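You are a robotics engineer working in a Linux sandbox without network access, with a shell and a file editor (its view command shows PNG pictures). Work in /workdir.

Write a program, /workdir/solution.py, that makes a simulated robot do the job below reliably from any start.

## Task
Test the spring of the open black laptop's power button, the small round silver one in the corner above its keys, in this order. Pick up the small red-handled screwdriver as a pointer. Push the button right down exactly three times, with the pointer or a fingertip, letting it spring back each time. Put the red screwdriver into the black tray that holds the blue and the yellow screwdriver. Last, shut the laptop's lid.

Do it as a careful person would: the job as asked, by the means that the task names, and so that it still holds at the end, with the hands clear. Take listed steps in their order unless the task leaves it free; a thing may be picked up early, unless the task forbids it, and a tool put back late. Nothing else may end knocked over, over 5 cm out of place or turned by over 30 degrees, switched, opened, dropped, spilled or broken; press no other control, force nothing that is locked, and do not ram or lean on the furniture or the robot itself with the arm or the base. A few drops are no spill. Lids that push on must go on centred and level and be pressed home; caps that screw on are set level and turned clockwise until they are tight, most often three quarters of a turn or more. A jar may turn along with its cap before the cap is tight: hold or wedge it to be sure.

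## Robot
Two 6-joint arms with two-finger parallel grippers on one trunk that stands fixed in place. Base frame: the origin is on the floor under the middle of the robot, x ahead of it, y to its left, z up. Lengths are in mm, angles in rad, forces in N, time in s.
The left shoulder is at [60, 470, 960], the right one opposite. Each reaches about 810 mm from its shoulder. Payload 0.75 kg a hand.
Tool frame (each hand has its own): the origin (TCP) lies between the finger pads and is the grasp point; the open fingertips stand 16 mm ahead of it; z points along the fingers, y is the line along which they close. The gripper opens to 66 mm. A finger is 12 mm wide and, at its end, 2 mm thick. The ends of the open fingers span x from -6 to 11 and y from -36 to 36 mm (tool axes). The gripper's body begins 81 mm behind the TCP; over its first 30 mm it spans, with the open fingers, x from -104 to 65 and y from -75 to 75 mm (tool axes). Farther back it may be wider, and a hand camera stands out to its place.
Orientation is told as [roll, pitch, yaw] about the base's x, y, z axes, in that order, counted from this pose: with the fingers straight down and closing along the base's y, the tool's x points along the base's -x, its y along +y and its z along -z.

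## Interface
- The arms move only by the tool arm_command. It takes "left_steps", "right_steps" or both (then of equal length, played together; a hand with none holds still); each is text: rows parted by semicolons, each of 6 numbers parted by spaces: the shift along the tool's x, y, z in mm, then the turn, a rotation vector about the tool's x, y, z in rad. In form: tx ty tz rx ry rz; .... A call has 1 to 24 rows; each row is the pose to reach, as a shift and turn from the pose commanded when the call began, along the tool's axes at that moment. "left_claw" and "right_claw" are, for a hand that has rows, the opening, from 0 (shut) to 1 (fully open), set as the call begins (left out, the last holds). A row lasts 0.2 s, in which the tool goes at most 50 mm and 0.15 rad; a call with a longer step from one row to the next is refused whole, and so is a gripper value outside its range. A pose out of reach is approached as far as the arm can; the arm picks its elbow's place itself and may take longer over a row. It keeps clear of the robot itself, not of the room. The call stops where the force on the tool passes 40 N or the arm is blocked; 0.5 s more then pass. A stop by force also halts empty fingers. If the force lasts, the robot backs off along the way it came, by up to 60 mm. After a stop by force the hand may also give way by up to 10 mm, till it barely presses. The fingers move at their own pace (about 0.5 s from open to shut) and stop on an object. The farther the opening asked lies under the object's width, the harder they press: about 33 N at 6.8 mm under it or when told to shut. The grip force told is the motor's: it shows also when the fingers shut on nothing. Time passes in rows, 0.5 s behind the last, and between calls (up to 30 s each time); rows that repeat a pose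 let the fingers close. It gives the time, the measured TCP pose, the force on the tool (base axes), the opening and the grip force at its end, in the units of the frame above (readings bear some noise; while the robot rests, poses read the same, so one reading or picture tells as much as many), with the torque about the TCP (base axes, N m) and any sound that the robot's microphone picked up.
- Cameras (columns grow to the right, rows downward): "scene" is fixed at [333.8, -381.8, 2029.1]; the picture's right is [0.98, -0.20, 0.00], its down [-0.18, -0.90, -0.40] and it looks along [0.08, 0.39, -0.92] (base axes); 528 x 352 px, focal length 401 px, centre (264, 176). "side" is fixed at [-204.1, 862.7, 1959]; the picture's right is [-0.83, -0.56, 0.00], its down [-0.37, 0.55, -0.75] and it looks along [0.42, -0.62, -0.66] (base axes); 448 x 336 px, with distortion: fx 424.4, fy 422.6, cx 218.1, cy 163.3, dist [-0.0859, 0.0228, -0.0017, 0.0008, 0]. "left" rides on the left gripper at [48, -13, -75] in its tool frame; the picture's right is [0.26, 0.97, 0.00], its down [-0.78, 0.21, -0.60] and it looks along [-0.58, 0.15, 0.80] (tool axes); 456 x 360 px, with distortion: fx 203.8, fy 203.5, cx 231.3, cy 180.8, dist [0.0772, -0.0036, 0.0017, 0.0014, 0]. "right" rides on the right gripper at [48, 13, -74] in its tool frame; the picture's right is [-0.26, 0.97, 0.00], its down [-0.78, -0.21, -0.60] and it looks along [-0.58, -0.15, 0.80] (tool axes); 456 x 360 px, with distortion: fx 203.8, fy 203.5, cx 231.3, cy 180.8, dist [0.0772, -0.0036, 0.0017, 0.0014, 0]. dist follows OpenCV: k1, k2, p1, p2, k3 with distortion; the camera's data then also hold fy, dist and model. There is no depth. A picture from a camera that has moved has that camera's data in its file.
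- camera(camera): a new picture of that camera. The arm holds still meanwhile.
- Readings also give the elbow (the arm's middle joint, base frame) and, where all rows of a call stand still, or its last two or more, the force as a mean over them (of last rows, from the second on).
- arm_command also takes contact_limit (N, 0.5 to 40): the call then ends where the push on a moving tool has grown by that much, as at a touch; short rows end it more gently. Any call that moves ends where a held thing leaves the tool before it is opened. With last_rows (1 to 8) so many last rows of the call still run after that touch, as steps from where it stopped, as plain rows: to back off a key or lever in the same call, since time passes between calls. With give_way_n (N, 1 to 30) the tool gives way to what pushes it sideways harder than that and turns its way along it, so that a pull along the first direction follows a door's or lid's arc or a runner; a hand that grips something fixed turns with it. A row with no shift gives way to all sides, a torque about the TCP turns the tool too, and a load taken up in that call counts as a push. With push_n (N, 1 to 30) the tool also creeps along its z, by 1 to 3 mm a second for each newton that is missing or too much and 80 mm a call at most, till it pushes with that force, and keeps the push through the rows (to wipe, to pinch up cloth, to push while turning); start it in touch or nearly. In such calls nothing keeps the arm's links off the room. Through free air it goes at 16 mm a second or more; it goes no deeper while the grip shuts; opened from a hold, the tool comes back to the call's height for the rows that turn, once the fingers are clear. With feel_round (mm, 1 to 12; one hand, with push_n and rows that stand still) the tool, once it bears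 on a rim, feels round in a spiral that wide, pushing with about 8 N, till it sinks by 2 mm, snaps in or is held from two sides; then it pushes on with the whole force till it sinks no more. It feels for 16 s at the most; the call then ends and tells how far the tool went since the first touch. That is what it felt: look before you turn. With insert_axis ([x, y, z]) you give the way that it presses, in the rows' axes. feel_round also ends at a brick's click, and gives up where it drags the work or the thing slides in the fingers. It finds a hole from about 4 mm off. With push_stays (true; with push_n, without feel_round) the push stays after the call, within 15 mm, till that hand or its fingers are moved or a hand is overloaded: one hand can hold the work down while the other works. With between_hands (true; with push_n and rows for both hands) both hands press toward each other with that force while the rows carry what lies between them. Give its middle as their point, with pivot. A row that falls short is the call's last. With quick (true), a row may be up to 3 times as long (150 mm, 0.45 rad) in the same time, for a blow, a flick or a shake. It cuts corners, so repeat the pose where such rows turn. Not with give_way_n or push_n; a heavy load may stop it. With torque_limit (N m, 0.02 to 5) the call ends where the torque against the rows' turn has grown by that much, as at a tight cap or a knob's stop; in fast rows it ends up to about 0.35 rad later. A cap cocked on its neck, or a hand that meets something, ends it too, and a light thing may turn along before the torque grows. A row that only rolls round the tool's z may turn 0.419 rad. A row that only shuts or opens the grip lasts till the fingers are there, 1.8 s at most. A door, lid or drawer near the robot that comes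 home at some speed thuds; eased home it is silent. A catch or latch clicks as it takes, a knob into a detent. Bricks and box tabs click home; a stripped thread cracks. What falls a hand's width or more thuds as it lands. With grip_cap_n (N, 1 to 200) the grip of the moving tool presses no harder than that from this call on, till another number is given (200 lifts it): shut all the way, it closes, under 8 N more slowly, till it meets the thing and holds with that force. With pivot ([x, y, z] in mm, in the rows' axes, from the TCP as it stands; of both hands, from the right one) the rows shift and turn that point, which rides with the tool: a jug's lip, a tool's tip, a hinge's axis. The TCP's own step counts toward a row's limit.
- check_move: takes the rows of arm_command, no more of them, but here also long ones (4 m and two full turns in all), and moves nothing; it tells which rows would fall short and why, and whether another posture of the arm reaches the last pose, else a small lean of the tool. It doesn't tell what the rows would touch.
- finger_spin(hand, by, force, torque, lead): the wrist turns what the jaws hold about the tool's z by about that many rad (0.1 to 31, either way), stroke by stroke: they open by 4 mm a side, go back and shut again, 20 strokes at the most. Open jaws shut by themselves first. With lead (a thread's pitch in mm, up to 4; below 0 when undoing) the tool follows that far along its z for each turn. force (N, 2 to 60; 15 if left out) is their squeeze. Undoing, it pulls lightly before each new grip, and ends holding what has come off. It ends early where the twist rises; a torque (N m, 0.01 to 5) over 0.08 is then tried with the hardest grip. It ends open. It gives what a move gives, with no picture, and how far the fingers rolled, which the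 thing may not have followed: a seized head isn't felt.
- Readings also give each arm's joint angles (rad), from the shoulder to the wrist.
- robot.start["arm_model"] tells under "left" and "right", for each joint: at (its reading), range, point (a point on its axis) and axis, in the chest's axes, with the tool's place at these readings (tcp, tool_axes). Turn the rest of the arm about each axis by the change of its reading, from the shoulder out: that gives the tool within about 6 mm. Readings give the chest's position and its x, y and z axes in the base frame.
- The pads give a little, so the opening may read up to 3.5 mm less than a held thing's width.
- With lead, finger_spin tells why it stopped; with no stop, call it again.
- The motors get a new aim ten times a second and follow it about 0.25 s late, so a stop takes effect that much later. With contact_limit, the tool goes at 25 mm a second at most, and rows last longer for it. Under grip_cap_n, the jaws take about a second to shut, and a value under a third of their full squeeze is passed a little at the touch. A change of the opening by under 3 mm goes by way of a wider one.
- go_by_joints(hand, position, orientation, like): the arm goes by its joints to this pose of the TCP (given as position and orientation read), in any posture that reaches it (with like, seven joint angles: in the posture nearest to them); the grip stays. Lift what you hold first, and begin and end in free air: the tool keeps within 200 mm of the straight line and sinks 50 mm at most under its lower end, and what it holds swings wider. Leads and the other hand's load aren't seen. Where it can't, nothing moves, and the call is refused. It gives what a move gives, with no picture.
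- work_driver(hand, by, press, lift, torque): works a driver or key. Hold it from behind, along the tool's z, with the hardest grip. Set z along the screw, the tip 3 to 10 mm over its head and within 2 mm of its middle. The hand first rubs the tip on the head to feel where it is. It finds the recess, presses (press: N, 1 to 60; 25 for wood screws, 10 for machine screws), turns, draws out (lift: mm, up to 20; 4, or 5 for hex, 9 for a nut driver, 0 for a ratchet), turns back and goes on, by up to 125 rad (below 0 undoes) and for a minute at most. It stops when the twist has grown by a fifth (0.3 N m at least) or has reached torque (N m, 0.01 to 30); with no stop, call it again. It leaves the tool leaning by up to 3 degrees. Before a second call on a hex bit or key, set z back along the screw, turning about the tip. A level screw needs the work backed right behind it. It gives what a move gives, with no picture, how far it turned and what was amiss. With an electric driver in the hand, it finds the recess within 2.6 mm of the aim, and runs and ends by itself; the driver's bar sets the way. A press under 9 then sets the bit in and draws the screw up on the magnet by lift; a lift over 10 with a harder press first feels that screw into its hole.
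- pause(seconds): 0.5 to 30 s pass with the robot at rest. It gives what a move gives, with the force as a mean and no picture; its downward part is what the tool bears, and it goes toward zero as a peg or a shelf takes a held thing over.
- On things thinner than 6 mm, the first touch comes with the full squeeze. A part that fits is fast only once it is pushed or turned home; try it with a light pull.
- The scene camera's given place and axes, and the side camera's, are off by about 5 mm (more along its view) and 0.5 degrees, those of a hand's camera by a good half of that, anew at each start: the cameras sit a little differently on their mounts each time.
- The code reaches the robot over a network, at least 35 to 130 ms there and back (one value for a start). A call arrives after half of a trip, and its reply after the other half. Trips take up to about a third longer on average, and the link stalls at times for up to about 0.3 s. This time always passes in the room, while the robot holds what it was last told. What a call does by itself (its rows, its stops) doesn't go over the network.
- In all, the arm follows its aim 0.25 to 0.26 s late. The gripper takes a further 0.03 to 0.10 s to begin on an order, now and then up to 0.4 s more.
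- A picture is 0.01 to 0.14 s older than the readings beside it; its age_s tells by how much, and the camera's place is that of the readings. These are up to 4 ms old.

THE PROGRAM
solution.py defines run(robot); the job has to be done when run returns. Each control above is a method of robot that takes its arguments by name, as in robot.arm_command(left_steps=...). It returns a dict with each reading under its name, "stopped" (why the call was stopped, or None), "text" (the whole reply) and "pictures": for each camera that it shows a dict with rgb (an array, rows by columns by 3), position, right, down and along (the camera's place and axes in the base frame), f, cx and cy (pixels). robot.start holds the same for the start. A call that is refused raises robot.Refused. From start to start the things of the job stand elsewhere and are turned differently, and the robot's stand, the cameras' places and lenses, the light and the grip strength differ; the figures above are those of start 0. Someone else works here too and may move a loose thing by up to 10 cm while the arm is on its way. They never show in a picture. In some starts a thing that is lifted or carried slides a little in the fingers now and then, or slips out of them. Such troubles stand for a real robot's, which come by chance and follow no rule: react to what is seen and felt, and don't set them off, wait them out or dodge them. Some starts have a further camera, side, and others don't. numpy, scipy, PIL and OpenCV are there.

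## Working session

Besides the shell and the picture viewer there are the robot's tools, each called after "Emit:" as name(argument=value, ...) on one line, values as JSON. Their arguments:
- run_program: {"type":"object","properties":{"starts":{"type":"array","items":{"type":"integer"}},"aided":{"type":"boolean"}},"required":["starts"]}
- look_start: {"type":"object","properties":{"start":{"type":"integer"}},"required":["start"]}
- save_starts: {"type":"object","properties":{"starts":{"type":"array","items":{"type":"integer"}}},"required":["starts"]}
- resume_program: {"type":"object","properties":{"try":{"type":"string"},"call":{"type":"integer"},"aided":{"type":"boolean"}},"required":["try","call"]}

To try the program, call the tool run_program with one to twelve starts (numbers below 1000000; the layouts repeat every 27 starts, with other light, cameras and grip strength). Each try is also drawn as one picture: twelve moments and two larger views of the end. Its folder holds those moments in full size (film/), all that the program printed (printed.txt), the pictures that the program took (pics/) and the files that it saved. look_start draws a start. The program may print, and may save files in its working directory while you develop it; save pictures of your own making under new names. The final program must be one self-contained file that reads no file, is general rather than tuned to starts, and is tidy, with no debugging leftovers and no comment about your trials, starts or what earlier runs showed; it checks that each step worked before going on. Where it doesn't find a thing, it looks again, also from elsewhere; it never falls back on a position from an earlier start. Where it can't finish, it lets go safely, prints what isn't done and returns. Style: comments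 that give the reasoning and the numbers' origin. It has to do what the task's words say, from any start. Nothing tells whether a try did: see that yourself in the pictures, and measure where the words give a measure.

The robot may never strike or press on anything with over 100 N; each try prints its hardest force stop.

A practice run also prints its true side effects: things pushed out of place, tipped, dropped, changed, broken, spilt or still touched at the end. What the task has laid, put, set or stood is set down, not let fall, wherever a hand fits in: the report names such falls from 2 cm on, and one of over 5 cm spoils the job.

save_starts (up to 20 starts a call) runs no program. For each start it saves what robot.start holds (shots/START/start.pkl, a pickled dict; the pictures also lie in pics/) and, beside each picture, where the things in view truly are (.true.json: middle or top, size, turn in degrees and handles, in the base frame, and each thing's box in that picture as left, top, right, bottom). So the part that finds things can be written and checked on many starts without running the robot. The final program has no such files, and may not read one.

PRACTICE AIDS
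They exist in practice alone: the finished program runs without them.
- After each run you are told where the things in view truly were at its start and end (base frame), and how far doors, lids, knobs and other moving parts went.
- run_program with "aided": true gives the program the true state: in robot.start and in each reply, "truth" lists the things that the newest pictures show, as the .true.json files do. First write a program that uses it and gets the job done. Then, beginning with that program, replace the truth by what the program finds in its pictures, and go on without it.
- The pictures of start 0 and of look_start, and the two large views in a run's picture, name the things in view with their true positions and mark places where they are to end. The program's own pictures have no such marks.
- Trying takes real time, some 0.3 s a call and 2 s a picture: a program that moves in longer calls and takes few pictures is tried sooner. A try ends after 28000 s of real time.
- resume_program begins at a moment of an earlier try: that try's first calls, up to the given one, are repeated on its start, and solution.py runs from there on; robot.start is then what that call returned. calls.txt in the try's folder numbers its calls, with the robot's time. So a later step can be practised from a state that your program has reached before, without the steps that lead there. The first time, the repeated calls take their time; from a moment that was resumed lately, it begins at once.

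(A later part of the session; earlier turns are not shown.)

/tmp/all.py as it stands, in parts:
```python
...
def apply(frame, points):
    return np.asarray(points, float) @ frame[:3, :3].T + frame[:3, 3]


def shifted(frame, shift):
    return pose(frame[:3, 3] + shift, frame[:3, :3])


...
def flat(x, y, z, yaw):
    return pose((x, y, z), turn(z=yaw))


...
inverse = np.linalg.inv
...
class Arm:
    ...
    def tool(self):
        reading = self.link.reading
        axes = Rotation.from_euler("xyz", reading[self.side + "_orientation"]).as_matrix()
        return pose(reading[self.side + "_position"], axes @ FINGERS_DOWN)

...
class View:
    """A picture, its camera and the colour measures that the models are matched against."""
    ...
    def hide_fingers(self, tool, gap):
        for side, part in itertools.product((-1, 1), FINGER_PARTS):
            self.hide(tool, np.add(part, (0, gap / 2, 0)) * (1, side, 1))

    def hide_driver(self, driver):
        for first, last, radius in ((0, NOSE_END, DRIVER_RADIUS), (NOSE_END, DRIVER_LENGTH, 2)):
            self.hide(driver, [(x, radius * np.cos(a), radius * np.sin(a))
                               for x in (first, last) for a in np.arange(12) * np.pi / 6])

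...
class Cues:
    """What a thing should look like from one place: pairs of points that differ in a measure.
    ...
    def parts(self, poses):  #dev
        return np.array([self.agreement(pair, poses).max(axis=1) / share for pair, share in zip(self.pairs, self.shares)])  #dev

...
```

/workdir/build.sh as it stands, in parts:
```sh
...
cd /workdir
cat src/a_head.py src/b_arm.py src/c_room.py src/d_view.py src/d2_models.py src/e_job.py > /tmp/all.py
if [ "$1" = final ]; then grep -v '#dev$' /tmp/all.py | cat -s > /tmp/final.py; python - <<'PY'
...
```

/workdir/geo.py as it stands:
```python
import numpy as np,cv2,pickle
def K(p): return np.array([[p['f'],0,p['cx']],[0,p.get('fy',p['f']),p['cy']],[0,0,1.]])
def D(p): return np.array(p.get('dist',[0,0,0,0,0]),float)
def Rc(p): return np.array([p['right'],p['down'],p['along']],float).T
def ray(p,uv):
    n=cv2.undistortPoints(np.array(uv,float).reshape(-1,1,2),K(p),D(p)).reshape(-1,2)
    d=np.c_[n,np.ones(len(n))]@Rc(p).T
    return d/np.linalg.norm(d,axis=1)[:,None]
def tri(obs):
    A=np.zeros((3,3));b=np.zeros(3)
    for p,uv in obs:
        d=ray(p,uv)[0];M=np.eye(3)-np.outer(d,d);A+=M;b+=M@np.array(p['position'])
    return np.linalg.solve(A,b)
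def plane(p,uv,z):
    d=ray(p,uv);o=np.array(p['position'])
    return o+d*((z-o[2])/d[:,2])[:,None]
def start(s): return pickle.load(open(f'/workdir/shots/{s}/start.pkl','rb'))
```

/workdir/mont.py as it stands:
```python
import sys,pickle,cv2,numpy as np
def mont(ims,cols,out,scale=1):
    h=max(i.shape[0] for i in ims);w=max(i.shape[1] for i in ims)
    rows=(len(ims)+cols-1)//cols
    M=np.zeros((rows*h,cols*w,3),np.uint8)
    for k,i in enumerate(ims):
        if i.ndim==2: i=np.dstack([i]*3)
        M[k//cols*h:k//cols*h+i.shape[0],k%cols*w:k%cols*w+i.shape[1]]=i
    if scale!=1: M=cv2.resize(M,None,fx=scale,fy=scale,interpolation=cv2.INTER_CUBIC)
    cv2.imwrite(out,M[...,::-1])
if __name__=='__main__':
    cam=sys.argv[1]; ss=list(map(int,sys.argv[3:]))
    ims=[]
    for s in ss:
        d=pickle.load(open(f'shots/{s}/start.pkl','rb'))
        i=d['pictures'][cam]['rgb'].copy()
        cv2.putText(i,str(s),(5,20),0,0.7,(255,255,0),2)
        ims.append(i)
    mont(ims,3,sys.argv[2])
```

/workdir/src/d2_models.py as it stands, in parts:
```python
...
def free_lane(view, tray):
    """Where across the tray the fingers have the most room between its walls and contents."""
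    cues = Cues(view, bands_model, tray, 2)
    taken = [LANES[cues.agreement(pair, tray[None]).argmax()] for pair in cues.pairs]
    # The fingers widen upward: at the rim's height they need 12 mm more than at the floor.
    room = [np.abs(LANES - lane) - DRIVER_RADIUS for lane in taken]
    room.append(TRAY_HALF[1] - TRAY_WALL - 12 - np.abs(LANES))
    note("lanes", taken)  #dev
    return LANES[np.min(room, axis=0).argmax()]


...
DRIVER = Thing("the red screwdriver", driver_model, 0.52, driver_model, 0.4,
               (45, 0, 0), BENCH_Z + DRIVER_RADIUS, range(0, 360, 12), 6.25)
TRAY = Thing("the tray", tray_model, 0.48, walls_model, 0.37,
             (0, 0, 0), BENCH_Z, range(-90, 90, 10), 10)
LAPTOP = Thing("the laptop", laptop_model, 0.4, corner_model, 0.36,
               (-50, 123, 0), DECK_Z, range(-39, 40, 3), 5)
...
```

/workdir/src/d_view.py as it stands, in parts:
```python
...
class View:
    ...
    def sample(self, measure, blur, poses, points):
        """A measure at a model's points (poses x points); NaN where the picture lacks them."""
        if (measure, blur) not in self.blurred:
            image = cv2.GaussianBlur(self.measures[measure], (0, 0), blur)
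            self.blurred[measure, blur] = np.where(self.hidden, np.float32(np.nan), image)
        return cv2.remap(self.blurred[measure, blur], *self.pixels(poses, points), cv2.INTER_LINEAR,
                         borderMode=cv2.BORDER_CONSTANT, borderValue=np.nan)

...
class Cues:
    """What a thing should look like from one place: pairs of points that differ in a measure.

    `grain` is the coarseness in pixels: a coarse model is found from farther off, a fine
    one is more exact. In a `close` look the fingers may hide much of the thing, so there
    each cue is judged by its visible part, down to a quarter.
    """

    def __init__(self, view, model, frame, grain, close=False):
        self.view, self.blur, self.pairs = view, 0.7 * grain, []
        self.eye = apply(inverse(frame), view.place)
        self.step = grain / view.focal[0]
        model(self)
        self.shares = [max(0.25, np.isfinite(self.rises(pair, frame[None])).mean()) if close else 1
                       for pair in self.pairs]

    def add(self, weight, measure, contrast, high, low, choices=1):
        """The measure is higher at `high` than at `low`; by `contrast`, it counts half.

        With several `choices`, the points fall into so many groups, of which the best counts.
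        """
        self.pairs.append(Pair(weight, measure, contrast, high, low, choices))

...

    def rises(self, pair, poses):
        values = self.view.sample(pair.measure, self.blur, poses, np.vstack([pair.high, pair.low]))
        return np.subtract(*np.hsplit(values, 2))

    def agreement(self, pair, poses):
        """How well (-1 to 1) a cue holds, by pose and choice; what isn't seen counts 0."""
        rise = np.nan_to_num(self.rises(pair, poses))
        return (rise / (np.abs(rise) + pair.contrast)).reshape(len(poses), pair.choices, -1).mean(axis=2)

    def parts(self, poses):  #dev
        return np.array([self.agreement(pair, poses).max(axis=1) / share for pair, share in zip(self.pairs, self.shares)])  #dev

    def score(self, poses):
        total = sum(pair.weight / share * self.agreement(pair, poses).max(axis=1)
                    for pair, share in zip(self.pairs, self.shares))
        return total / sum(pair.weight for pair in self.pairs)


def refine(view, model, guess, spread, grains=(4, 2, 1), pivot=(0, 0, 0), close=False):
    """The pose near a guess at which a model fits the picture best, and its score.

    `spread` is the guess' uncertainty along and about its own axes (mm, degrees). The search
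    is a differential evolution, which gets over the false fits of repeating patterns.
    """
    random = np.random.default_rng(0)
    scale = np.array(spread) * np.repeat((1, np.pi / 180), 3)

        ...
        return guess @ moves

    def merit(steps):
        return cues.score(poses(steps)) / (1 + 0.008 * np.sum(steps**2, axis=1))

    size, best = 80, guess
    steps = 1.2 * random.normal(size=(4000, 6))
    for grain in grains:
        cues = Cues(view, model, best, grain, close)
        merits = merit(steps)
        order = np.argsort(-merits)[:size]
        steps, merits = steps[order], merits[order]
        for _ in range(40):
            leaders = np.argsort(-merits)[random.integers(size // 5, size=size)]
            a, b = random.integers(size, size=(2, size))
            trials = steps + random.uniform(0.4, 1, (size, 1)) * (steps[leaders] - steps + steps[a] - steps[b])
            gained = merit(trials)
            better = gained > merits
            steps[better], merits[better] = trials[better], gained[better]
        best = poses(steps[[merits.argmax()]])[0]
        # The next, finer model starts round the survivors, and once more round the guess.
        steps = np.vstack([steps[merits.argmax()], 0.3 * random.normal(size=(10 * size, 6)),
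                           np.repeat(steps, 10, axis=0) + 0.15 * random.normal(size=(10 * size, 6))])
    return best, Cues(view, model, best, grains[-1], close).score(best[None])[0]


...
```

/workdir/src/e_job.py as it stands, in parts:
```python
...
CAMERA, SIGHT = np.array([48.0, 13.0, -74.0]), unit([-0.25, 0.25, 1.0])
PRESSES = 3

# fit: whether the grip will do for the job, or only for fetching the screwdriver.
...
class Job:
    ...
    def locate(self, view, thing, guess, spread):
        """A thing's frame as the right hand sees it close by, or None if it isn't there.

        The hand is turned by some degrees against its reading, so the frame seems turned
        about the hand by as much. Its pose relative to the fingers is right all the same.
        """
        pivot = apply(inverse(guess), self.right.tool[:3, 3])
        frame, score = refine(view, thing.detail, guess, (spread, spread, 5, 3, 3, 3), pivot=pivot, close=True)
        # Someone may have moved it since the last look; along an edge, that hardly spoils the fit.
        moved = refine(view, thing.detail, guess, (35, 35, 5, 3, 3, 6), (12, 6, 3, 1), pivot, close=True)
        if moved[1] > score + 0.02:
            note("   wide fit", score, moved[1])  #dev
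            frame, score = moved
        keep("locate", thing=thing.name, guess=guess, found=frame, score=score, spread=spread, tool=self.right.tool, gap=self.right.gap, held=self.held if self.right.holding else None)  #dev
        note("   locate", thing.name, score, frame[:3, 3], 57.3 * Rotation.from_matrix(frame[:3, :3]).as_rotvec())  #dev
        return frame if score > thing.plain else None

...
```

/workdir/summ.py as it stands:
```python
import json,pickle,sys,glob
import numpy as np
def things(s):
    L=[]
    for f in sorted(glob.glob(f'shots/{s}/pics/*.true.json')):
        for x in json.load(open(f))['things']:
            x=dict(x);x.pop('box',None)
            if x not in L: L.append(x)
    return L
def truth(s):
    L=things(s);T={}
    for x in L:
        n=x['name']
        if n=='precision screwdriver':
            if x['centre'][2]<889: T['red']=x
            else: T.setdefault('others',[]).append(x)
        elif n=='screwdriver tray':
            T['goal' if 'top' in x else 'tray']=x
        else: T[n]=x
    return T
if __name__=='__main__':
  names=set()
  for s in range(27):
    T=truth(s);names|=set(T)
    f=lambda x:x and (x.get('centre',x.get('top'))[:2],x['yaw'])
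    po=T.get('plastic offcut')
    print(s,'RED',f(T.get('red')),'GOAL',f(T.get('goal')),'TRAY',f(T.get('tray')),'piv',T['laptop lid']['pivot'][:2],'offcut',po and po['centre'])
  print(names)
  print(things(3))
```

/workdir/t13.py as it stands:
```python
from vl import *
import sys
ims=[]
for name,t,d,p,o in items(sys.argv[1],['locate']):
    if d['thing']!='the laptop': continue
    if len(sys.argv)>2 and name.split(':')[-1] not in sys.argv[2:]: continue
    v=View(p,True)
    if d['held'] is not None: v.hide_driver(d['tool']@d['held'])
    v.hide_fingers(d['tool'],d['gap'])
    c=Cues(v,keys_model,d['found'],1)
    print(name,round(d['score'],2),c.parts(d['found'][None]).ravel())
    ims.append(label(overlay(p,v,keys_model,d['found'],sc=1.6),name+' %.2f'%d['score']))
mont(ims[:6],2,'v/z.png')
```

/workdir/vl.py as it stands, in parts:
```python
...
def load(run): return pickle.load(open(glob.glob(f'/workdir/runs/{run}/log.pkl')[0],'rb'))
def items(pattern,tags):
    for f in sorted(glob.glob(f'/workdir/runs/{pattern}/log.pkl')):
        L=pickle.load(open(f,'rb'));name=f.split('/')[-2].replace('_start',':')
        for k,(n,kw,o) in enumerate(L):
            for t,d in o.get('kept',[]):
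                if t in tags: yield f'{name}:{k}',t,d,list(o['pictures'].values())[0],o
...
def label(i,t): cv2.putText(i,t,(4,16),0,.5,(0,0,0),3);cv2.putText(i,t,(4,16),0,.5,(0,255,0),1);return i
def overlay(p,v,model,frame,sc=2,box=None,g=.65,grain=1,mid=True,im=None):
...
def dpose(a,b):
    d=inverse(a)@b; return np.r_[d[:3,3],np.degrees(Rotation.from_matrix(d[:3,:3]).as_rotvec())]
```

```bash
cd /workdir; export OMP_NUM_THREADS=1 OPENBLAS_NUM_THREADS=1; sed -i 's/keys_model/corner_model/g; s/Cues(v,corner_model,d\[.found.\],1)/Cues(v,corner_model,d["found"],1,True)/' t13.py; cat >> t13.py <<'E'
E
python - <<'E'
from vl import *
ims=[]
for name,t,d,p,o in items('020*',['locate']):
    if name not in ('020:7:33','020:7:35','020:7:41'): continue
    v=View(p,True); v.hide_driver(d['tool']@d['held']); v.hide_fingers(d['tool'],d['gap'])
    print(name,d['score'],Cues(v,corner_model,d['found'],1,True).parts(d['found'][None]).ravel(),d['found'][:3,3],d['guess'][:3,3])
    ims.append(label(overlay(p,v,corner_model,d['found'],sc=1.4),name))
for name,t,d,p,o in items('020_start0',['held']):
    if name.split(':')[-1] not in ('47','55','68'): continue
    v=View(p,True)
    print(name,d['score'],Cues(v,held_model,d['found'],1).parts(d['found'][None]).ravel())
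    ims.append(label(cv2.resize(overlay(p,v,held_model,d['found'],sc=2,box=(100,50,400,330),g=.55),(638,504)),name))
mont(ims,3,'v/z.png')
E
```

```text
020:7:33 0.6343757537278262 [0.56 0.49 0.83 0.49 0.45 0.75 0.68] [409.93 -61.46 893.01] [434.65 -83.28 905.  ]
020:7:35 0.6143735977736386 [0.53 0.46 0.81 0.46 0.47 0.73 0.68] [412.33 -60.09 894.26] [409.93 -61.46 893.01]
020:7:41 0.26993789425756615 [0.13 0.1  0.39 0.08 0.03 0.62 0.6 ] [408.2  -64.84 895.19] [412.33 -60.09 894.26]
020:0:47 0.4769664 [0.55 0.52 0.67 0.36 0.18 0.8  0.72]
020:0:55 0.4868804 [0.54 0.55 0.68 0.34 0.21 0.79 0.75]
020:0:68 0.50919175 [0.52 0.51 0.66 0.45 0.29 0.8  0.75]
```

View /workdir/v/z.png

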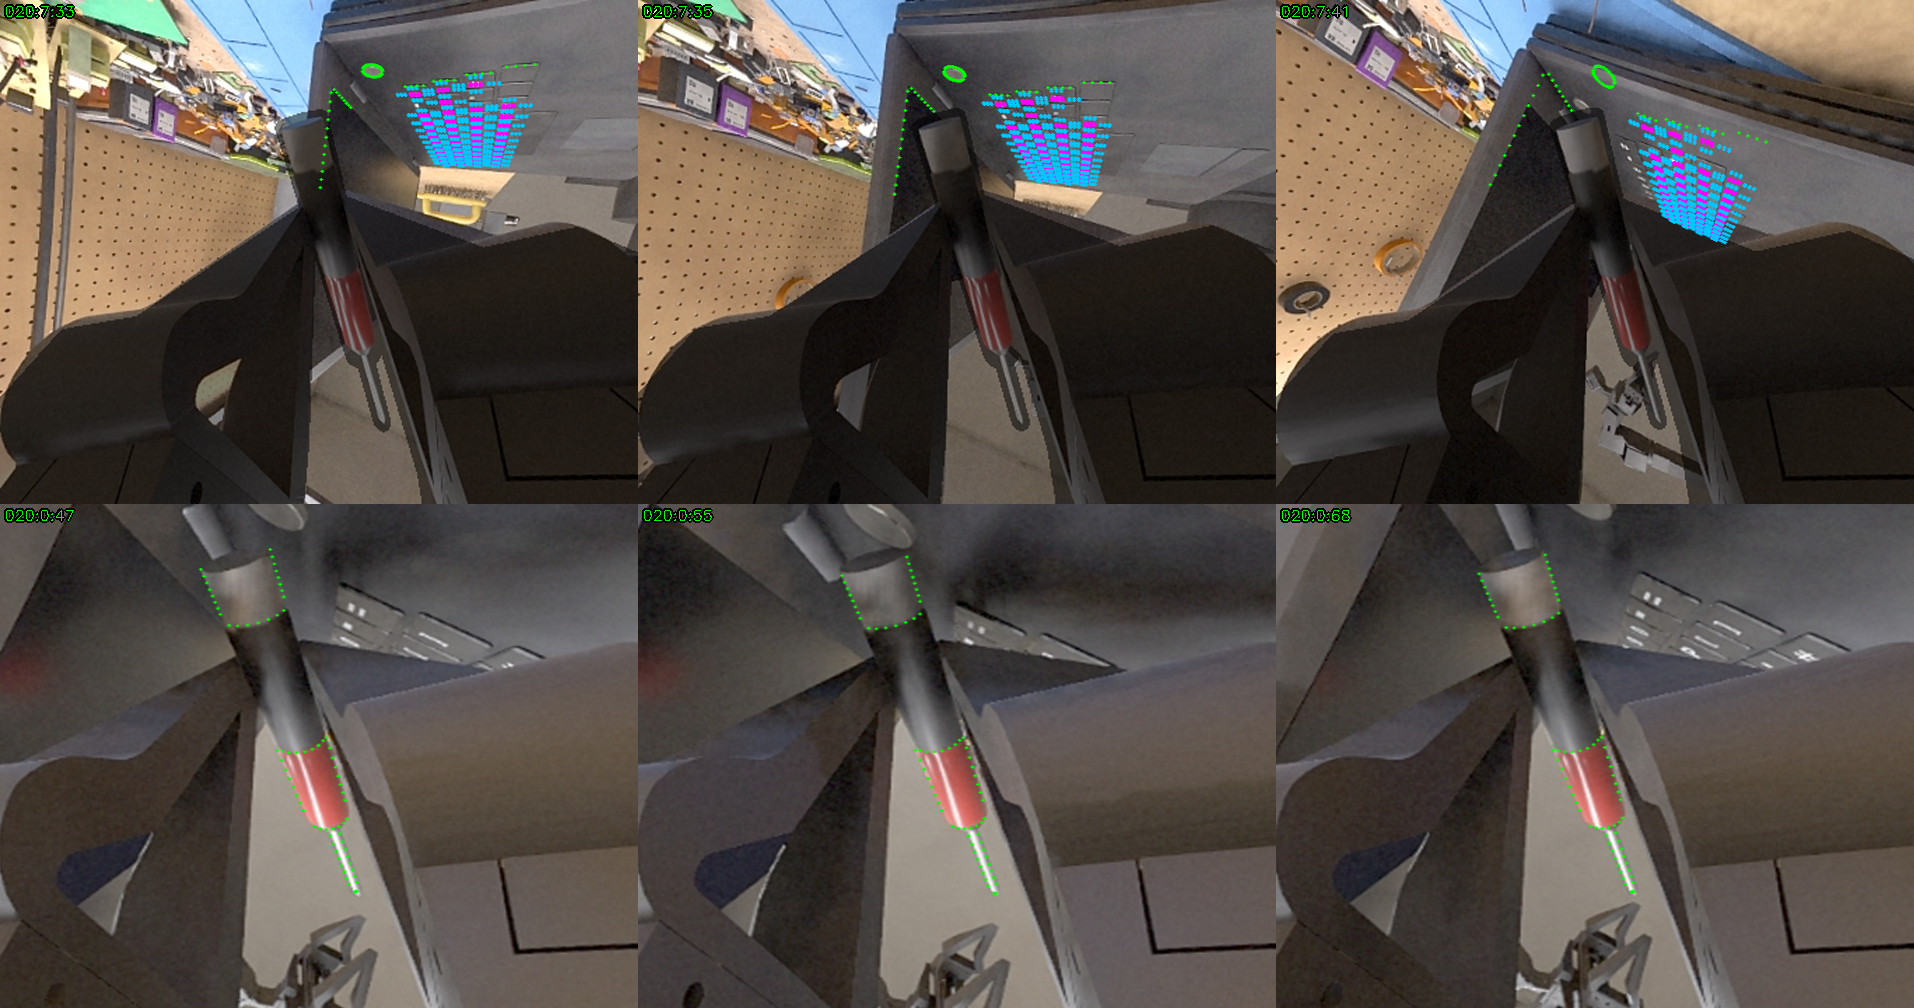

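```bash
cd /workdir; export OMP_NUM_THREADS=1 OPENBLAS_NUM_THREADS=1; python - <<'E'
p='src/d_view.py'; s=open(p).read()
a=s.index('    `grain` is the coarseness'); b=s.index('    def add(self')
s=s[:a]+'''    `grain` is the coarseness in pixels: a coarse model is found from farther off, a fine
    one is more exact. `pardon` (0 to 1) is how far it is forgiven that parts are hidden.
    """

    def __init__(self, view, model, frame, grain, pardon=0.0):
        self.view, self.blur, self.pardon, self.pairs = view, 0.7 * grain, pardon, []
        self.eye = apply(inverse(frame), view.place)
        self.step = grain / view.focal[0]
        model(self)

'''+s[b:]
a=s.index('    def rises(self'); b=s.index('def refine(')
s=s[:a]+'''    def agreement(self, pair, poses):
        """How well (-1 to 1) a cue holds, by pose and choice, and the share of it that is hidden."""
        values = self.view.sample(pair.measure, self.blur, poses, np.vstack([pair.high, pair.low]))
        rise = np.subtract(*np.hsplit(values, 2))
        hidden, rise = np.isnan(rise).mean(axis=1), np.nan_to_num(rise)
        return (rise / (np.abs(rise) + pair.contrast)).reshape(len(poses), pair.choices, -1).mean(axis=2), hidden

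    def parts(self, poses):  #dev
        return np.array([self.agreement(pair, poses)[0].max(axis=1) for pair in self.pairs])  #dev

    def score(self, poses):
        total = weight = 0
        for pair in self.pairs:
            agreement, hidden = self.agreement(pair, poses)
            total += pair.weight * agreement.max(axis=1)
            weight += pair.weight * (1 - self.pardon * hidden)
        return total / weight


'''+s[b:]
s=s.replace("pivot=(0, 0, 0), close=False):","pivot=(0, 0, 0), pardon=0.0):").replace("best, grain, close)","best, grain, pardon)").replace("return best, Cues(view, model, best, grains[-1], close).score(best[None])[0]","return best, cues.score(best[None])[0]")
open(p,'w').write(s)
p='src/d2_models.py'; s=open(p).read()
s=s.replace("cues.agreement(pair, tray[None]).argmax()","cues.agreement(pair, tray[None])[0].argmax()")
open(p,'w').write(s)
p='src/e_job.py'; s=open(p).read()
s=s.replace("pivot=pivot, close=True)","(4, 2, 1), pivot, PARDON)").replace("pivot, close=True)","pivot, PARDON)")
s=s.replace("PRESSES = 3\n","# Close by, the fingers hide up to two thirds of a thing.\nPARDON = 0.8\nPRESSES = 3\n")
open(p,'w').write(s)
E
cat > t14.py <<'E'
from vl import *
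T={t.name:t for t in (DRIVER,TRAY,LAPTOP)}
def view(d,p):
    v=View(p,True)
    if d['held'] is not None: v.hide_driver(d['tool']@d['held'])
    v.hide_fingers(d['tool'],d['gap']); return v
def locate(v,th,g,sp,tool):
    pv=apply(inverse(g),tool[:3,3])
    a=refine(v,th.detail,g,(sp,sp,5,3,3,3),(4,2,1),pv,.8); b=refine(v,th.detail,g,(35,35,5,3,3,6),(12,6,3,1),pv,.8)
    return b if b[1]>a[1]+.02 else a
if __name__=='__main__':
  for pat in sys.argv[2:]:
    for name,t,d,p,o in items(pat,['locate']):
        if sys.argv[1] not in d['thing']: continue
        th=T[d['thing']]; v=view(d,p)
        f,s=locate(v,th,d['guess'],d['spread'],d['tool'])
        rng=np.random.default_rng(int(name.split(':')[-1])); out=[]
        for r in (25,80):
            a=rng.uniform(0,6.28)
            g=shifted(d['guess'],(r*np.cos(a),r*np.sin(a),0))@flat(0,0,0,rng.normal()*.1)
            f2,s2=locate(v,th,g,d['spread'],d['tool']); e=np.linalg.norm(f2[:3,3]-f[:3,3])
            out.append('  ok' if e<6 else '%.2f(%d)'%(s2,e))
        print(name[1:],'%.2f>%.2f'%(d['score'],s),'%.1f'%np.linalg.norm(dpose(d['found'],f)[:3]),*out,end=' | ')
    print()
E
python t14.py laptop 018_start0 018_start3 020_start7 020_start0; python t14.py tray 018_start9 018_start3 020_start6 020_start0
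```

```text
18:0:27 0.44>0.53 1.5   ok 0.46(91) | 18:0:29 0.16>0.40 22.3   ok 0.33(128) | 18:0:35 0.48>0.56 0.5   ok 0.42(75) | 18:0:37 0.27>0.47 0.5   ok 0.43(86) | 18:0:39 0.27>0.53 0.6   ok 0.27(53) | 18:0:41 0.23>0.50 2.1   ok   ok | 18:0:43 0.20>0.48 1.9   ok   ok | 18:0:48 0.49>0.57 0.5   ok 0.23(60) | 18:0:50 0.38>0.52 0.1   ok 0.31(133) | 18:0:52 0.30>0.54 0.2   ok 0.24(62) | 18:0:54 0.25>0.53 0.2   ok 0.51(86) | 18:0:56 0.20>0.48 0.6   ok   ok | 18:0:61 0.51>0.60 0.1   ok   ok | 18:0:63 0.37>0.52 1.2 0.39(7) 0.30(28) | 18:0:65 0.30>0.53 0.7   ok 0.29(79) | 18:0:67 0.24>0.51 0.2   ok 0.28(59) | 18:0:69 0.21>0.49 0.7   ok   ok | 
18:3:30 0.46>0.53 0.5   ok 0.43(81) | 18:3:32 0.32>0.49 1.8   ok 0.28(77) | 18:3:34 0.29>0.49 0.6   ok 0.32(79) | 18:3:36 0.26>0.49 0.0   ok   ok | 18:3:38 0.22>0.46 0.6   ok   ok | 18:3:44 0.51>0.58 0.5   ok 0.50(83) | 18:3:46 0.42>0.51 0.1   ok 0.43(73) | 18:3:48 0.39>0.49 0.6   ok 0.27(31) | 18:3:50 0.37>0.49 0.8   ok 0.29(52) | 18:3:52 0.30>0.44 1.3   ok 0.29(58) | 18:3:57 0.30>0.45 0.2   ok   ok | 18:3:61 0.31>0.45 0.6   ok   ok | 
20:7:33 0.63>0.61 0.1   ok 0.45(134) | 20:7:35 0.61>0.61 0.2   ok 0.40(74) | 20:7:41 0.27>0.51 21.5   ok 0.51(79) | 
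20:0:39 0.56>0.56 0.1   ok 0.47(101) | 20:0:41 0.53>0.53 0.0   ok 0.46(124) | 20:0:43 0.47>0.48 0.7 0.35(6) 0.38(71) | 20:0:45 0.45>0.47 0.0   ok 0.33(75) | 20:0:47 0.41>0.44 0.2   ok 0.32(45) | 20:0:49 0.46>0.48 0.0   ok 0.29(59) | 20:0:55 0.39>0.44 0.1   ok   ok | 20:0:59 0.39>0.42 0.4   ok   ok | 20:0:62 0.40>0.44 1.4   ok 0.22(41) | 20:0:68 0.43>0.45 0.1   ok   ok | 
18:9:51 0.28>0.41 0.5   ok   ok | 18:9:53 0.23>0.46 2.2 0.43(18)   ok | 18:9:55 0.23>0.39 1.1   ok   ok | 18:9:57 0.19>0.34 0.5   ok   ok | 18:9:63 0.16>0.34 0.5   ok   ok | 
18:3:69 0.29>0.45 0.6   ok   ok | 18:3:71 0.21>0.34 1.3   ok 0.26(40) | 18:3:73 0.22>0.37 0.1   ok 0.22(64) | 18:3:77 0.17>0.37 0.3   ok 0.27(59) | 
20:6:12 0.41>0.32 0.4   ok   ok | 20:6:29 0.44>0.33 0.6   ok 0.30(33) | 20:6:48 0.43>0.32 0.1   ok   ok | 20:6:98 0.58>0.52 5.0   ok   ok | 20:6:100 0.69>0.56 0.1   ok   ok | 20:6:102 0.71>0.55 0.0   ok   ok | 20:6:107 0.62>0.43 0.5   ok 0.30(19) | 
20:0:11 0.57>0.57 0.2   ok 0.30(69) | 20:0:78 0.48>0.42 0.2   ok 0.29(87) | 20:0:80 0.48>0.42 0.2   ok   ok | 20:0:82 0.48>0.42 0.9   ok   ok | 20:0:84 0.50>0.41 0.1   ok   ok | 20:0:90 0.44>0.31 6.0   ok   ok | 
```

```bash
cd /workdir; export OMP_NUM_THREADS=1 OPENBLAS_NUM_THREADS=1; sed -i 's/pv,\.8)/pv,PD)/g; s/^def view/import os; PD=float(os.environ["PD"])\ndef view/' t14.py; PD=0.35 python t14.py laptop 018_start0 018_start3 020_start7 020_start0
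```

```text
18:0:27 0.44>0.52 1.5   ok 0.36(92) | 18:0:29 0.16>0.31 23.1   ok 0.22(37) | 18:0:35 0.48>0.56 0.3   ok 0.37(63) | 18:0:37 0.27>0.43 0.2   ok 0.36(86) | 18:0:39 0.27>0.49 0.6   ok 0.29(128) | 18:0:41 0.23>0.46 1.9   ok   ok | 18:0:43 0.20>0.43 1.9   ok   ok | 18:0:48 0.49>0.57 0.5   ok   ok | 18:0:50 0.38>0.51 0.1   ok 0.24(52) | 18:0:52 0.30>0.50 0.1   ok 0.18(62) | 18:0:54 0.25>0.48 0.4   ok 0.41(91) | 18:0:56 0.20>0.43 0.6   ok   ok | 18:0:61 0.51>0.60 0.1   ok   ok | 18:0:63 0.37>0.51 1.1   ok   ok | 18:0:65 0.30>0.50 0.7   ok 0.25(78) | 18:0:67 0.24>0.46 0.3   ok 0.20(59) | 18:0:69 0.21>0.44 0.6   ok   ok | 
18:3:30 0.46>0.52 1.6   ok 0.33(88) | 18:3:32 0.32>0.47 1.5   ok 0.26(79) | 18:3:34 0.29>0.47 0.9   ok 0.23(51) | 18:3:36 0.26>0.46 0.9   ok   ok | 18:3:38 0.22>0.43 0.7   ok   ok | 18:3:44 0.51>0.58 0.4   ok 0.36(83) | 18:3:46 0.42>0.51 0.2   ok   ok | 18:3:48 0.39>0.49 1.1   ok 0.26(17) | 18:3:50 0.37>0.48 0.7   ok 0.21(72) | 18:3:52 0.30>0.44 1.3   ok 0.18(76) | 18:3:57 0.30>0.44 0.2   ok   ok | 18:3:61 0.31>0.45 0.6   ok   ok | 
20:7:33 0.63>0.59 0.2   ok 0.32(114) | 20:7:35 0.61>0.61 0.1   ok 0.35(75) | 20:7:41 0.27>0.45 20.3   ok 0.38(88) | 
20:0:39 0.56>0.56 0.4   ok 0.35(97) | 20:0:41 0.53>0.53 0.2   ok 0.37(124) | 20:0:43 0.47>0.46 0.1   ok 0.26(72) | 20:0:45 0.45>0.45 0.0   ok   ok | 20:0:47 0.41>0.41 1.4   ok 0.20(43) | 20:0:49 0.46>0.45 0.1   ok 0.22(78) | 20:0:55 0.39>0.35 0.0   ok   ok | 20:0:59 0.39>0.38 0.5   ok   ok | 20:0:62 0.40>0.39 0.1   ok   ok | 20:0:68 0.43>0.42 0.0   ok   ok | 
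```

```bash
cd /workdir; export OMP_NUM_THREADS=1 OPENBLAS_NUM_THREADS=1; cat > t18.py <<'E'
from vl import *
def fit(v,tool,held,spread,grains=(4,2,1)):
    f,s=refine(v,held_model,tool@held,spread,grains,pivot=apply(inverse(held),(0,0,5))); return inverse(tool)@f,s
def desc(h): 
    seat=h[:3,3]-h[:3,0]*h[0,3]/h[0,0]
    return '%.1f,%.1f,%.1f/%.1f/%.1f'%(*h[:3,3],seat[2],57.3*h[2,0])
for pat in sys.argv[1:]:
    cur=None; prev=None
    for name,t,d,p,o in items(pat,['held']):
        v=View(p,True); old=inverse(d['tool'])@d['found']
        if prev is None or np.abs(d['held']-prev).max()>1e-6:
            cur,s=fit(v,d['tool'],d['held'],(5,2,3,.01,4,2)); print('NEW',end=' ')
        else:
            cur,s=fit(v,d['tool'],cur,(2,.3,.3,.01,3,.3))
        print(name.split(':',1)[1],'%.2f'%d['score'],desc(old),' -> %.2f'%s,desc(cur))
        prev=old
E
python t18.py 020_start0 020_start8
```

```text
NEW 0:34 0.55 34.8,1.5,9.8/12.7/4.7  -> 0.55 34.8,1.5,9.9/12.7/4.7
0:39 0.61 36.5,2.2,7.0/10.9/6.1  -> 0.60 35.6,1.9,9.3/12.7/5.4
0:41 0.60 36.3,2.6,6.9/10.7/6.1  -> 0.59 35.3,2.2,9.5/12.6/5.1
0:43 0.60 36.3,2.6,6.5/10.4/6.1  -> 0.59 35.3,2.3,9.4/12.5/5.1
0:45 0.56 36.6,2.9,6.3/10.4/6.3  -> 0.56 35.4,2.4,9.1/12.4/5.4
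0:47 0.48 37.7,3.3,3.8/8.6/7.3  -> 0.48 35.6,2.3,8.9/12.3/5.4
0:49 0.48 37.3,2.8,4.8/9.5/7.1  -> 0.48 35.9,2.2,8.6/12.2/5.7
0:55 0.49 35.5,2.2,8.0/11.6/5.9  -> 0.49 35.2,2.1,8.7/12.2/5.7
0:59 0.46 35.8,2.5,7.3/11.1/6.0  -> 0.46 35.3,2.2,8.7/12.1/5.6
0:62 0.49 36.3,2.3,6.5/10.6/6.5  -> 0.49 35.6,2.0,8.4/12.0/5.7
0:68 0.51 36.2,2.3,6.7/10.8/6.5  -> 0.51 35.6,2.1,8.4/12.0/5.8
0:78 0.56 38.2,3.2,4.9/9.5/6.9  -> 0.52 36.8,2.1,8.3/12.0/5.7
0:80 0.51 37.2,1.5,7.9/11.7/5.8  -> 0.51 37.0,1.7,8.3/12.0/5.7
0:82 0.58 37.0,1.3,9.3/12.4/4.7  -> 0.58 37.3,1.5,8.5/12.0/5.2
0:84 0.63 37.0,1.4,8.6/12.2/5.6  -> 0.63 37.1,1.5,8.3/12.0/5.7
0:90 0.57 37.0,1.3,10.2/11.0/1.2  -> 0.57 36.6,1.3,11.3/11.9/0.8
NEW 8:38 0.62 36.3,-2.5,10.8/10.5/-0.5  -> 0.61 36.3,-2.5,10.8/10.5/-0.5
NEW 8:62 0.60 36.4,-1.9,10.2/9.3/-1.5  -> 0.60 36.4,-1.9,10.2/9.3/-1.5
8:69 0.58 36.4,-0.1,9.2/8.3/-1.4  -> 0.57 35.9,-0.7,10.6/9.4/-2.0
8:71 0.59 36.8,0.1,8.3/7.6/-1.1  -> 0.58 35.9,-0.3,10.6/9.4/-2.0
8:73 0.58 36.8,-0.2,8.3/7.7/-1.0  -> 0.58 35.8,-0.4,10.5/9.3/-1.8
8:75 0.58 36.2,-0.4,9.5/8.5/-1.6  -> 0.58 35.8,-0.5,10.5/9.3/-1.9
8:77 0.52 36.1,-0.3,10.4/9.3/-1.8  -> 0.52 36.0,-0.4,10.5/9.3/-1.9
8:81 0.52 35.9,-0.4,10.3/9.2/-1.7  -> 0.52 35.9,-0.5,10.4/9.3/-1.9
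8:86 0.52 36.3,-0.5,9.3/8.4/-1.4  -> 0.52 36.0,-0.6,10.4/9.2/-1.9
8:94 0.62 35.9,-1.9,8.4/9.2/1.3  -> 0.61 35.9,-1.5,8.2/9.1/1.3
8:96 0.65 35.8,-2.1,9.1/9.8/1.1  -> 0.65 36.1,-1.8,8.2/9.1/1.4
8:98 0.65 35.7,-2.1,8.8/9.4/1.0  -> 0.65 35.9,-1.9,8.3/9.1/1.2
8:102 0.63 35.8,-2.0,7.3/9.4/3.4  -> 0.63 36.0,-1.9,6.9/9.1/3.5
```

```bash
cd /workdir; export OMP_NUM_THREADS=1 OPENBLAS_NUM_THREADS=1; cat > truth.py <<'E'
import json,glob,pickle,numpy as np
def truth(n):
    T=[]
    for f in glob.glob(f'/workdir/shots/{n}/pics/*.true.json')+glob.glob(f'/workdir/shots/{n}/*.true.json'):
        j=json.load(open(f)); T+= j if isinstance(j,list) else j.get('things',[])
    return T
E
python - <<'E'
from truth import *
for t in truth(0):
    if any(w in t['name'] for w in('laptop','screwdriver')): print(t)
E
sed -n 1,25p t8.py
```

```text
{'name': 'precision screwdriver', 'centre': [631.0, -293.0, 887.0], 'size': [13.0, 154.0, 13.0], 'yaw': -150.0, 'tilt': 0, 'foot_top_z': [880.0, 893.0], 'box': [203, 119, 208, 141]}
{'name': 'screwdriver tray', 'top': [544.0, -124.0, 884.0], 'size': [104.0, 174.0], 'yaw': 95.0}
{'name': 'laptop lid', 'centre': [533.0, 200.0, 1017.0], 'handles': [[525.0, 199.0, 1127.0]], 'moves': 'turns', 'axis': [-0.06, 1.0, 0.0], 'pivot': [540.0, 200.0, 910.0], 'now': 85.3, 'shut_open': [0.0, 120.0], 'box': [107, 134, 170, 229]}
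{'name': 'laptop', 'centre': [434.0, 193.0, 894.0], 'size': [310.0, 224.0, 22.0], 'yaw': -86.0, 'tilt': 0, 'foot_top_z': [883.0, 905.0], 'box': [113, 181, 222, 272]}
{'name': 'precision screwdriver', 'centre': [631.0, -293.0, 887.0], 'size': [13.0, 154.0, 13.0], 'yaw': -150.0, 'tilt': 0, 'foot_top_z': [880.0, 893.0], 'box': [341, 273, 384, 318]}
{'name': 'screwdriver tray', 'top': [544.0, -124.0, 884.0], 'size': [104.0, 174.0], 'yaw': 95.0}
{'name': 'laptop lid', 'centre': [533.0, 200.0, 1017.0], 'handles': [[525.0, 199.0, 1127.0]], 'moves': 'turns', 'axis': [-0.06, 1.0, 0.0], 'pivot': [540.0, 200.0, 910.0], 'now': 85.3, 'shut_open': [0.0, 120.0], 'box': [271, 60, 307, 186]}
{'name': 'laptop', 'centre': [434.0, 193.0, 894.0], 'size': [310.0, 224.0, 22.0], 'yaw': -86.0, 'tilt': 0, 'foot_top_z': [883.0, 905.0], 'box': [211, 103, 305, 205]}
{'name': 'precision screwdriver', 'centre': [631.0, -293.0, 887.0], 'size': [13.0, 154.0, 13.0], 'yaw': -150.0, 'tilt': 0, 'foot_top_z': [880.0, 893.0], 'box': [312, 204, 345, 229]}
{'name': 'screwdriver tray', 'top': [544.0, -124.0, 884.0], 'size': [104.0, 174.0], 'yaw': 95.0}
{'name': 'laptop lid', 'centre': [533.0, 200.0, 1017.0], 'handles': [[525.0, 199.0, 1127.0]], 'moves': 'turns', 'axis': [-0.06, 1.0, 0.0], 'pivot': [540.0, 200.0, 910.0], 'now': 85.3, 'shut_open': [0.0, 120.0]}
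{'name': 'laptop', 'centre': [434.0, 193.0, 894.0], 'size': [310.0, 224.0, 22.0], 'yaw': -86.0, 'tilt': 0, 'foot_top_z': [883.0, 905.0]}
{'name': 'precision screwdriver', 'centre': [631.0, -293.0, 887.0], 'size': [13.0, 154.0, 13.0], 'yaw': -150.0, 'tilt': 0, 'foot_top_z': [880.0, 893.0]}
{'name': 'screwdriver tray', 'top': [544.0, -124.0, 884.0], 'size': [104.0, 174.0], 'yaw': 95.0}
{'name': 'laptop lid', 'centre': [533.0, 200.0, 1017.0], 'handles': [[525.0, 199.0, 1127.0]], 'moves': 'turns', 'axis': [-0.06, 1.0, 0.0], 'pivot': [540.0, 200.0, 910.0], 'now': 85.3, 'shut_open': [0.0, 120.0], 'box': [-10, 180, 151, 302]}
{'name': 'laptop', 'centre': [434.0, 193.0, 894.0], 'size': [310.0, 224.0, 22.0], 'yaw': -86.0, 'tilt': 0, 'foot_top_z': [883.0, 905.0], 'box': [-13, 12, 152, 182]}
from vl import *
from summ import truth
from geo import start
import vl
class L_: pass
def truths(s):
    T=truth(s);out={}
    if 'red' in T:
        x=T['red'];y=np.radians(x['yaw']);e=np.array([-np.sin(y),np.cos(y),0]);out['D']=flat(*(np.array(x['centre'])+77*e)[:2],BENCH_Z+DRIVER_RADIUS,y-np.pi/2)
    piv=T['laptop lid']['pivot'];out['L']=flat(piv[0]-10.6,piv[1]-123.7,DECK_Z,np.radians(3.6))
    if 'goal' in T: out['T']=flat(*T['goal']['top'][:2],BENCH_Z,np.radians(T['goal']['yaw']-3.4+90))
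    return out
def fixed(s,cam):
    d=start(s)
    if cam not in d['pictures']: return None,None
    p=d['pictures'][cam];v=View(p);l=L_();l.reading=d
    for side in('left','right'): v.hide_arm(Arm(l,side))
    return p,v
if __name__=='__main__':
  key=sys.argv[1];thing=dict(D=DRIVER,T=TRAY,L=LAPTOP)[key];ims=[]
  for s in eval(sys.argv[2]):
    line=''
    for cam in('scene','side'):
        p,v=fixed(s,cam)
        if p is None: continue
```

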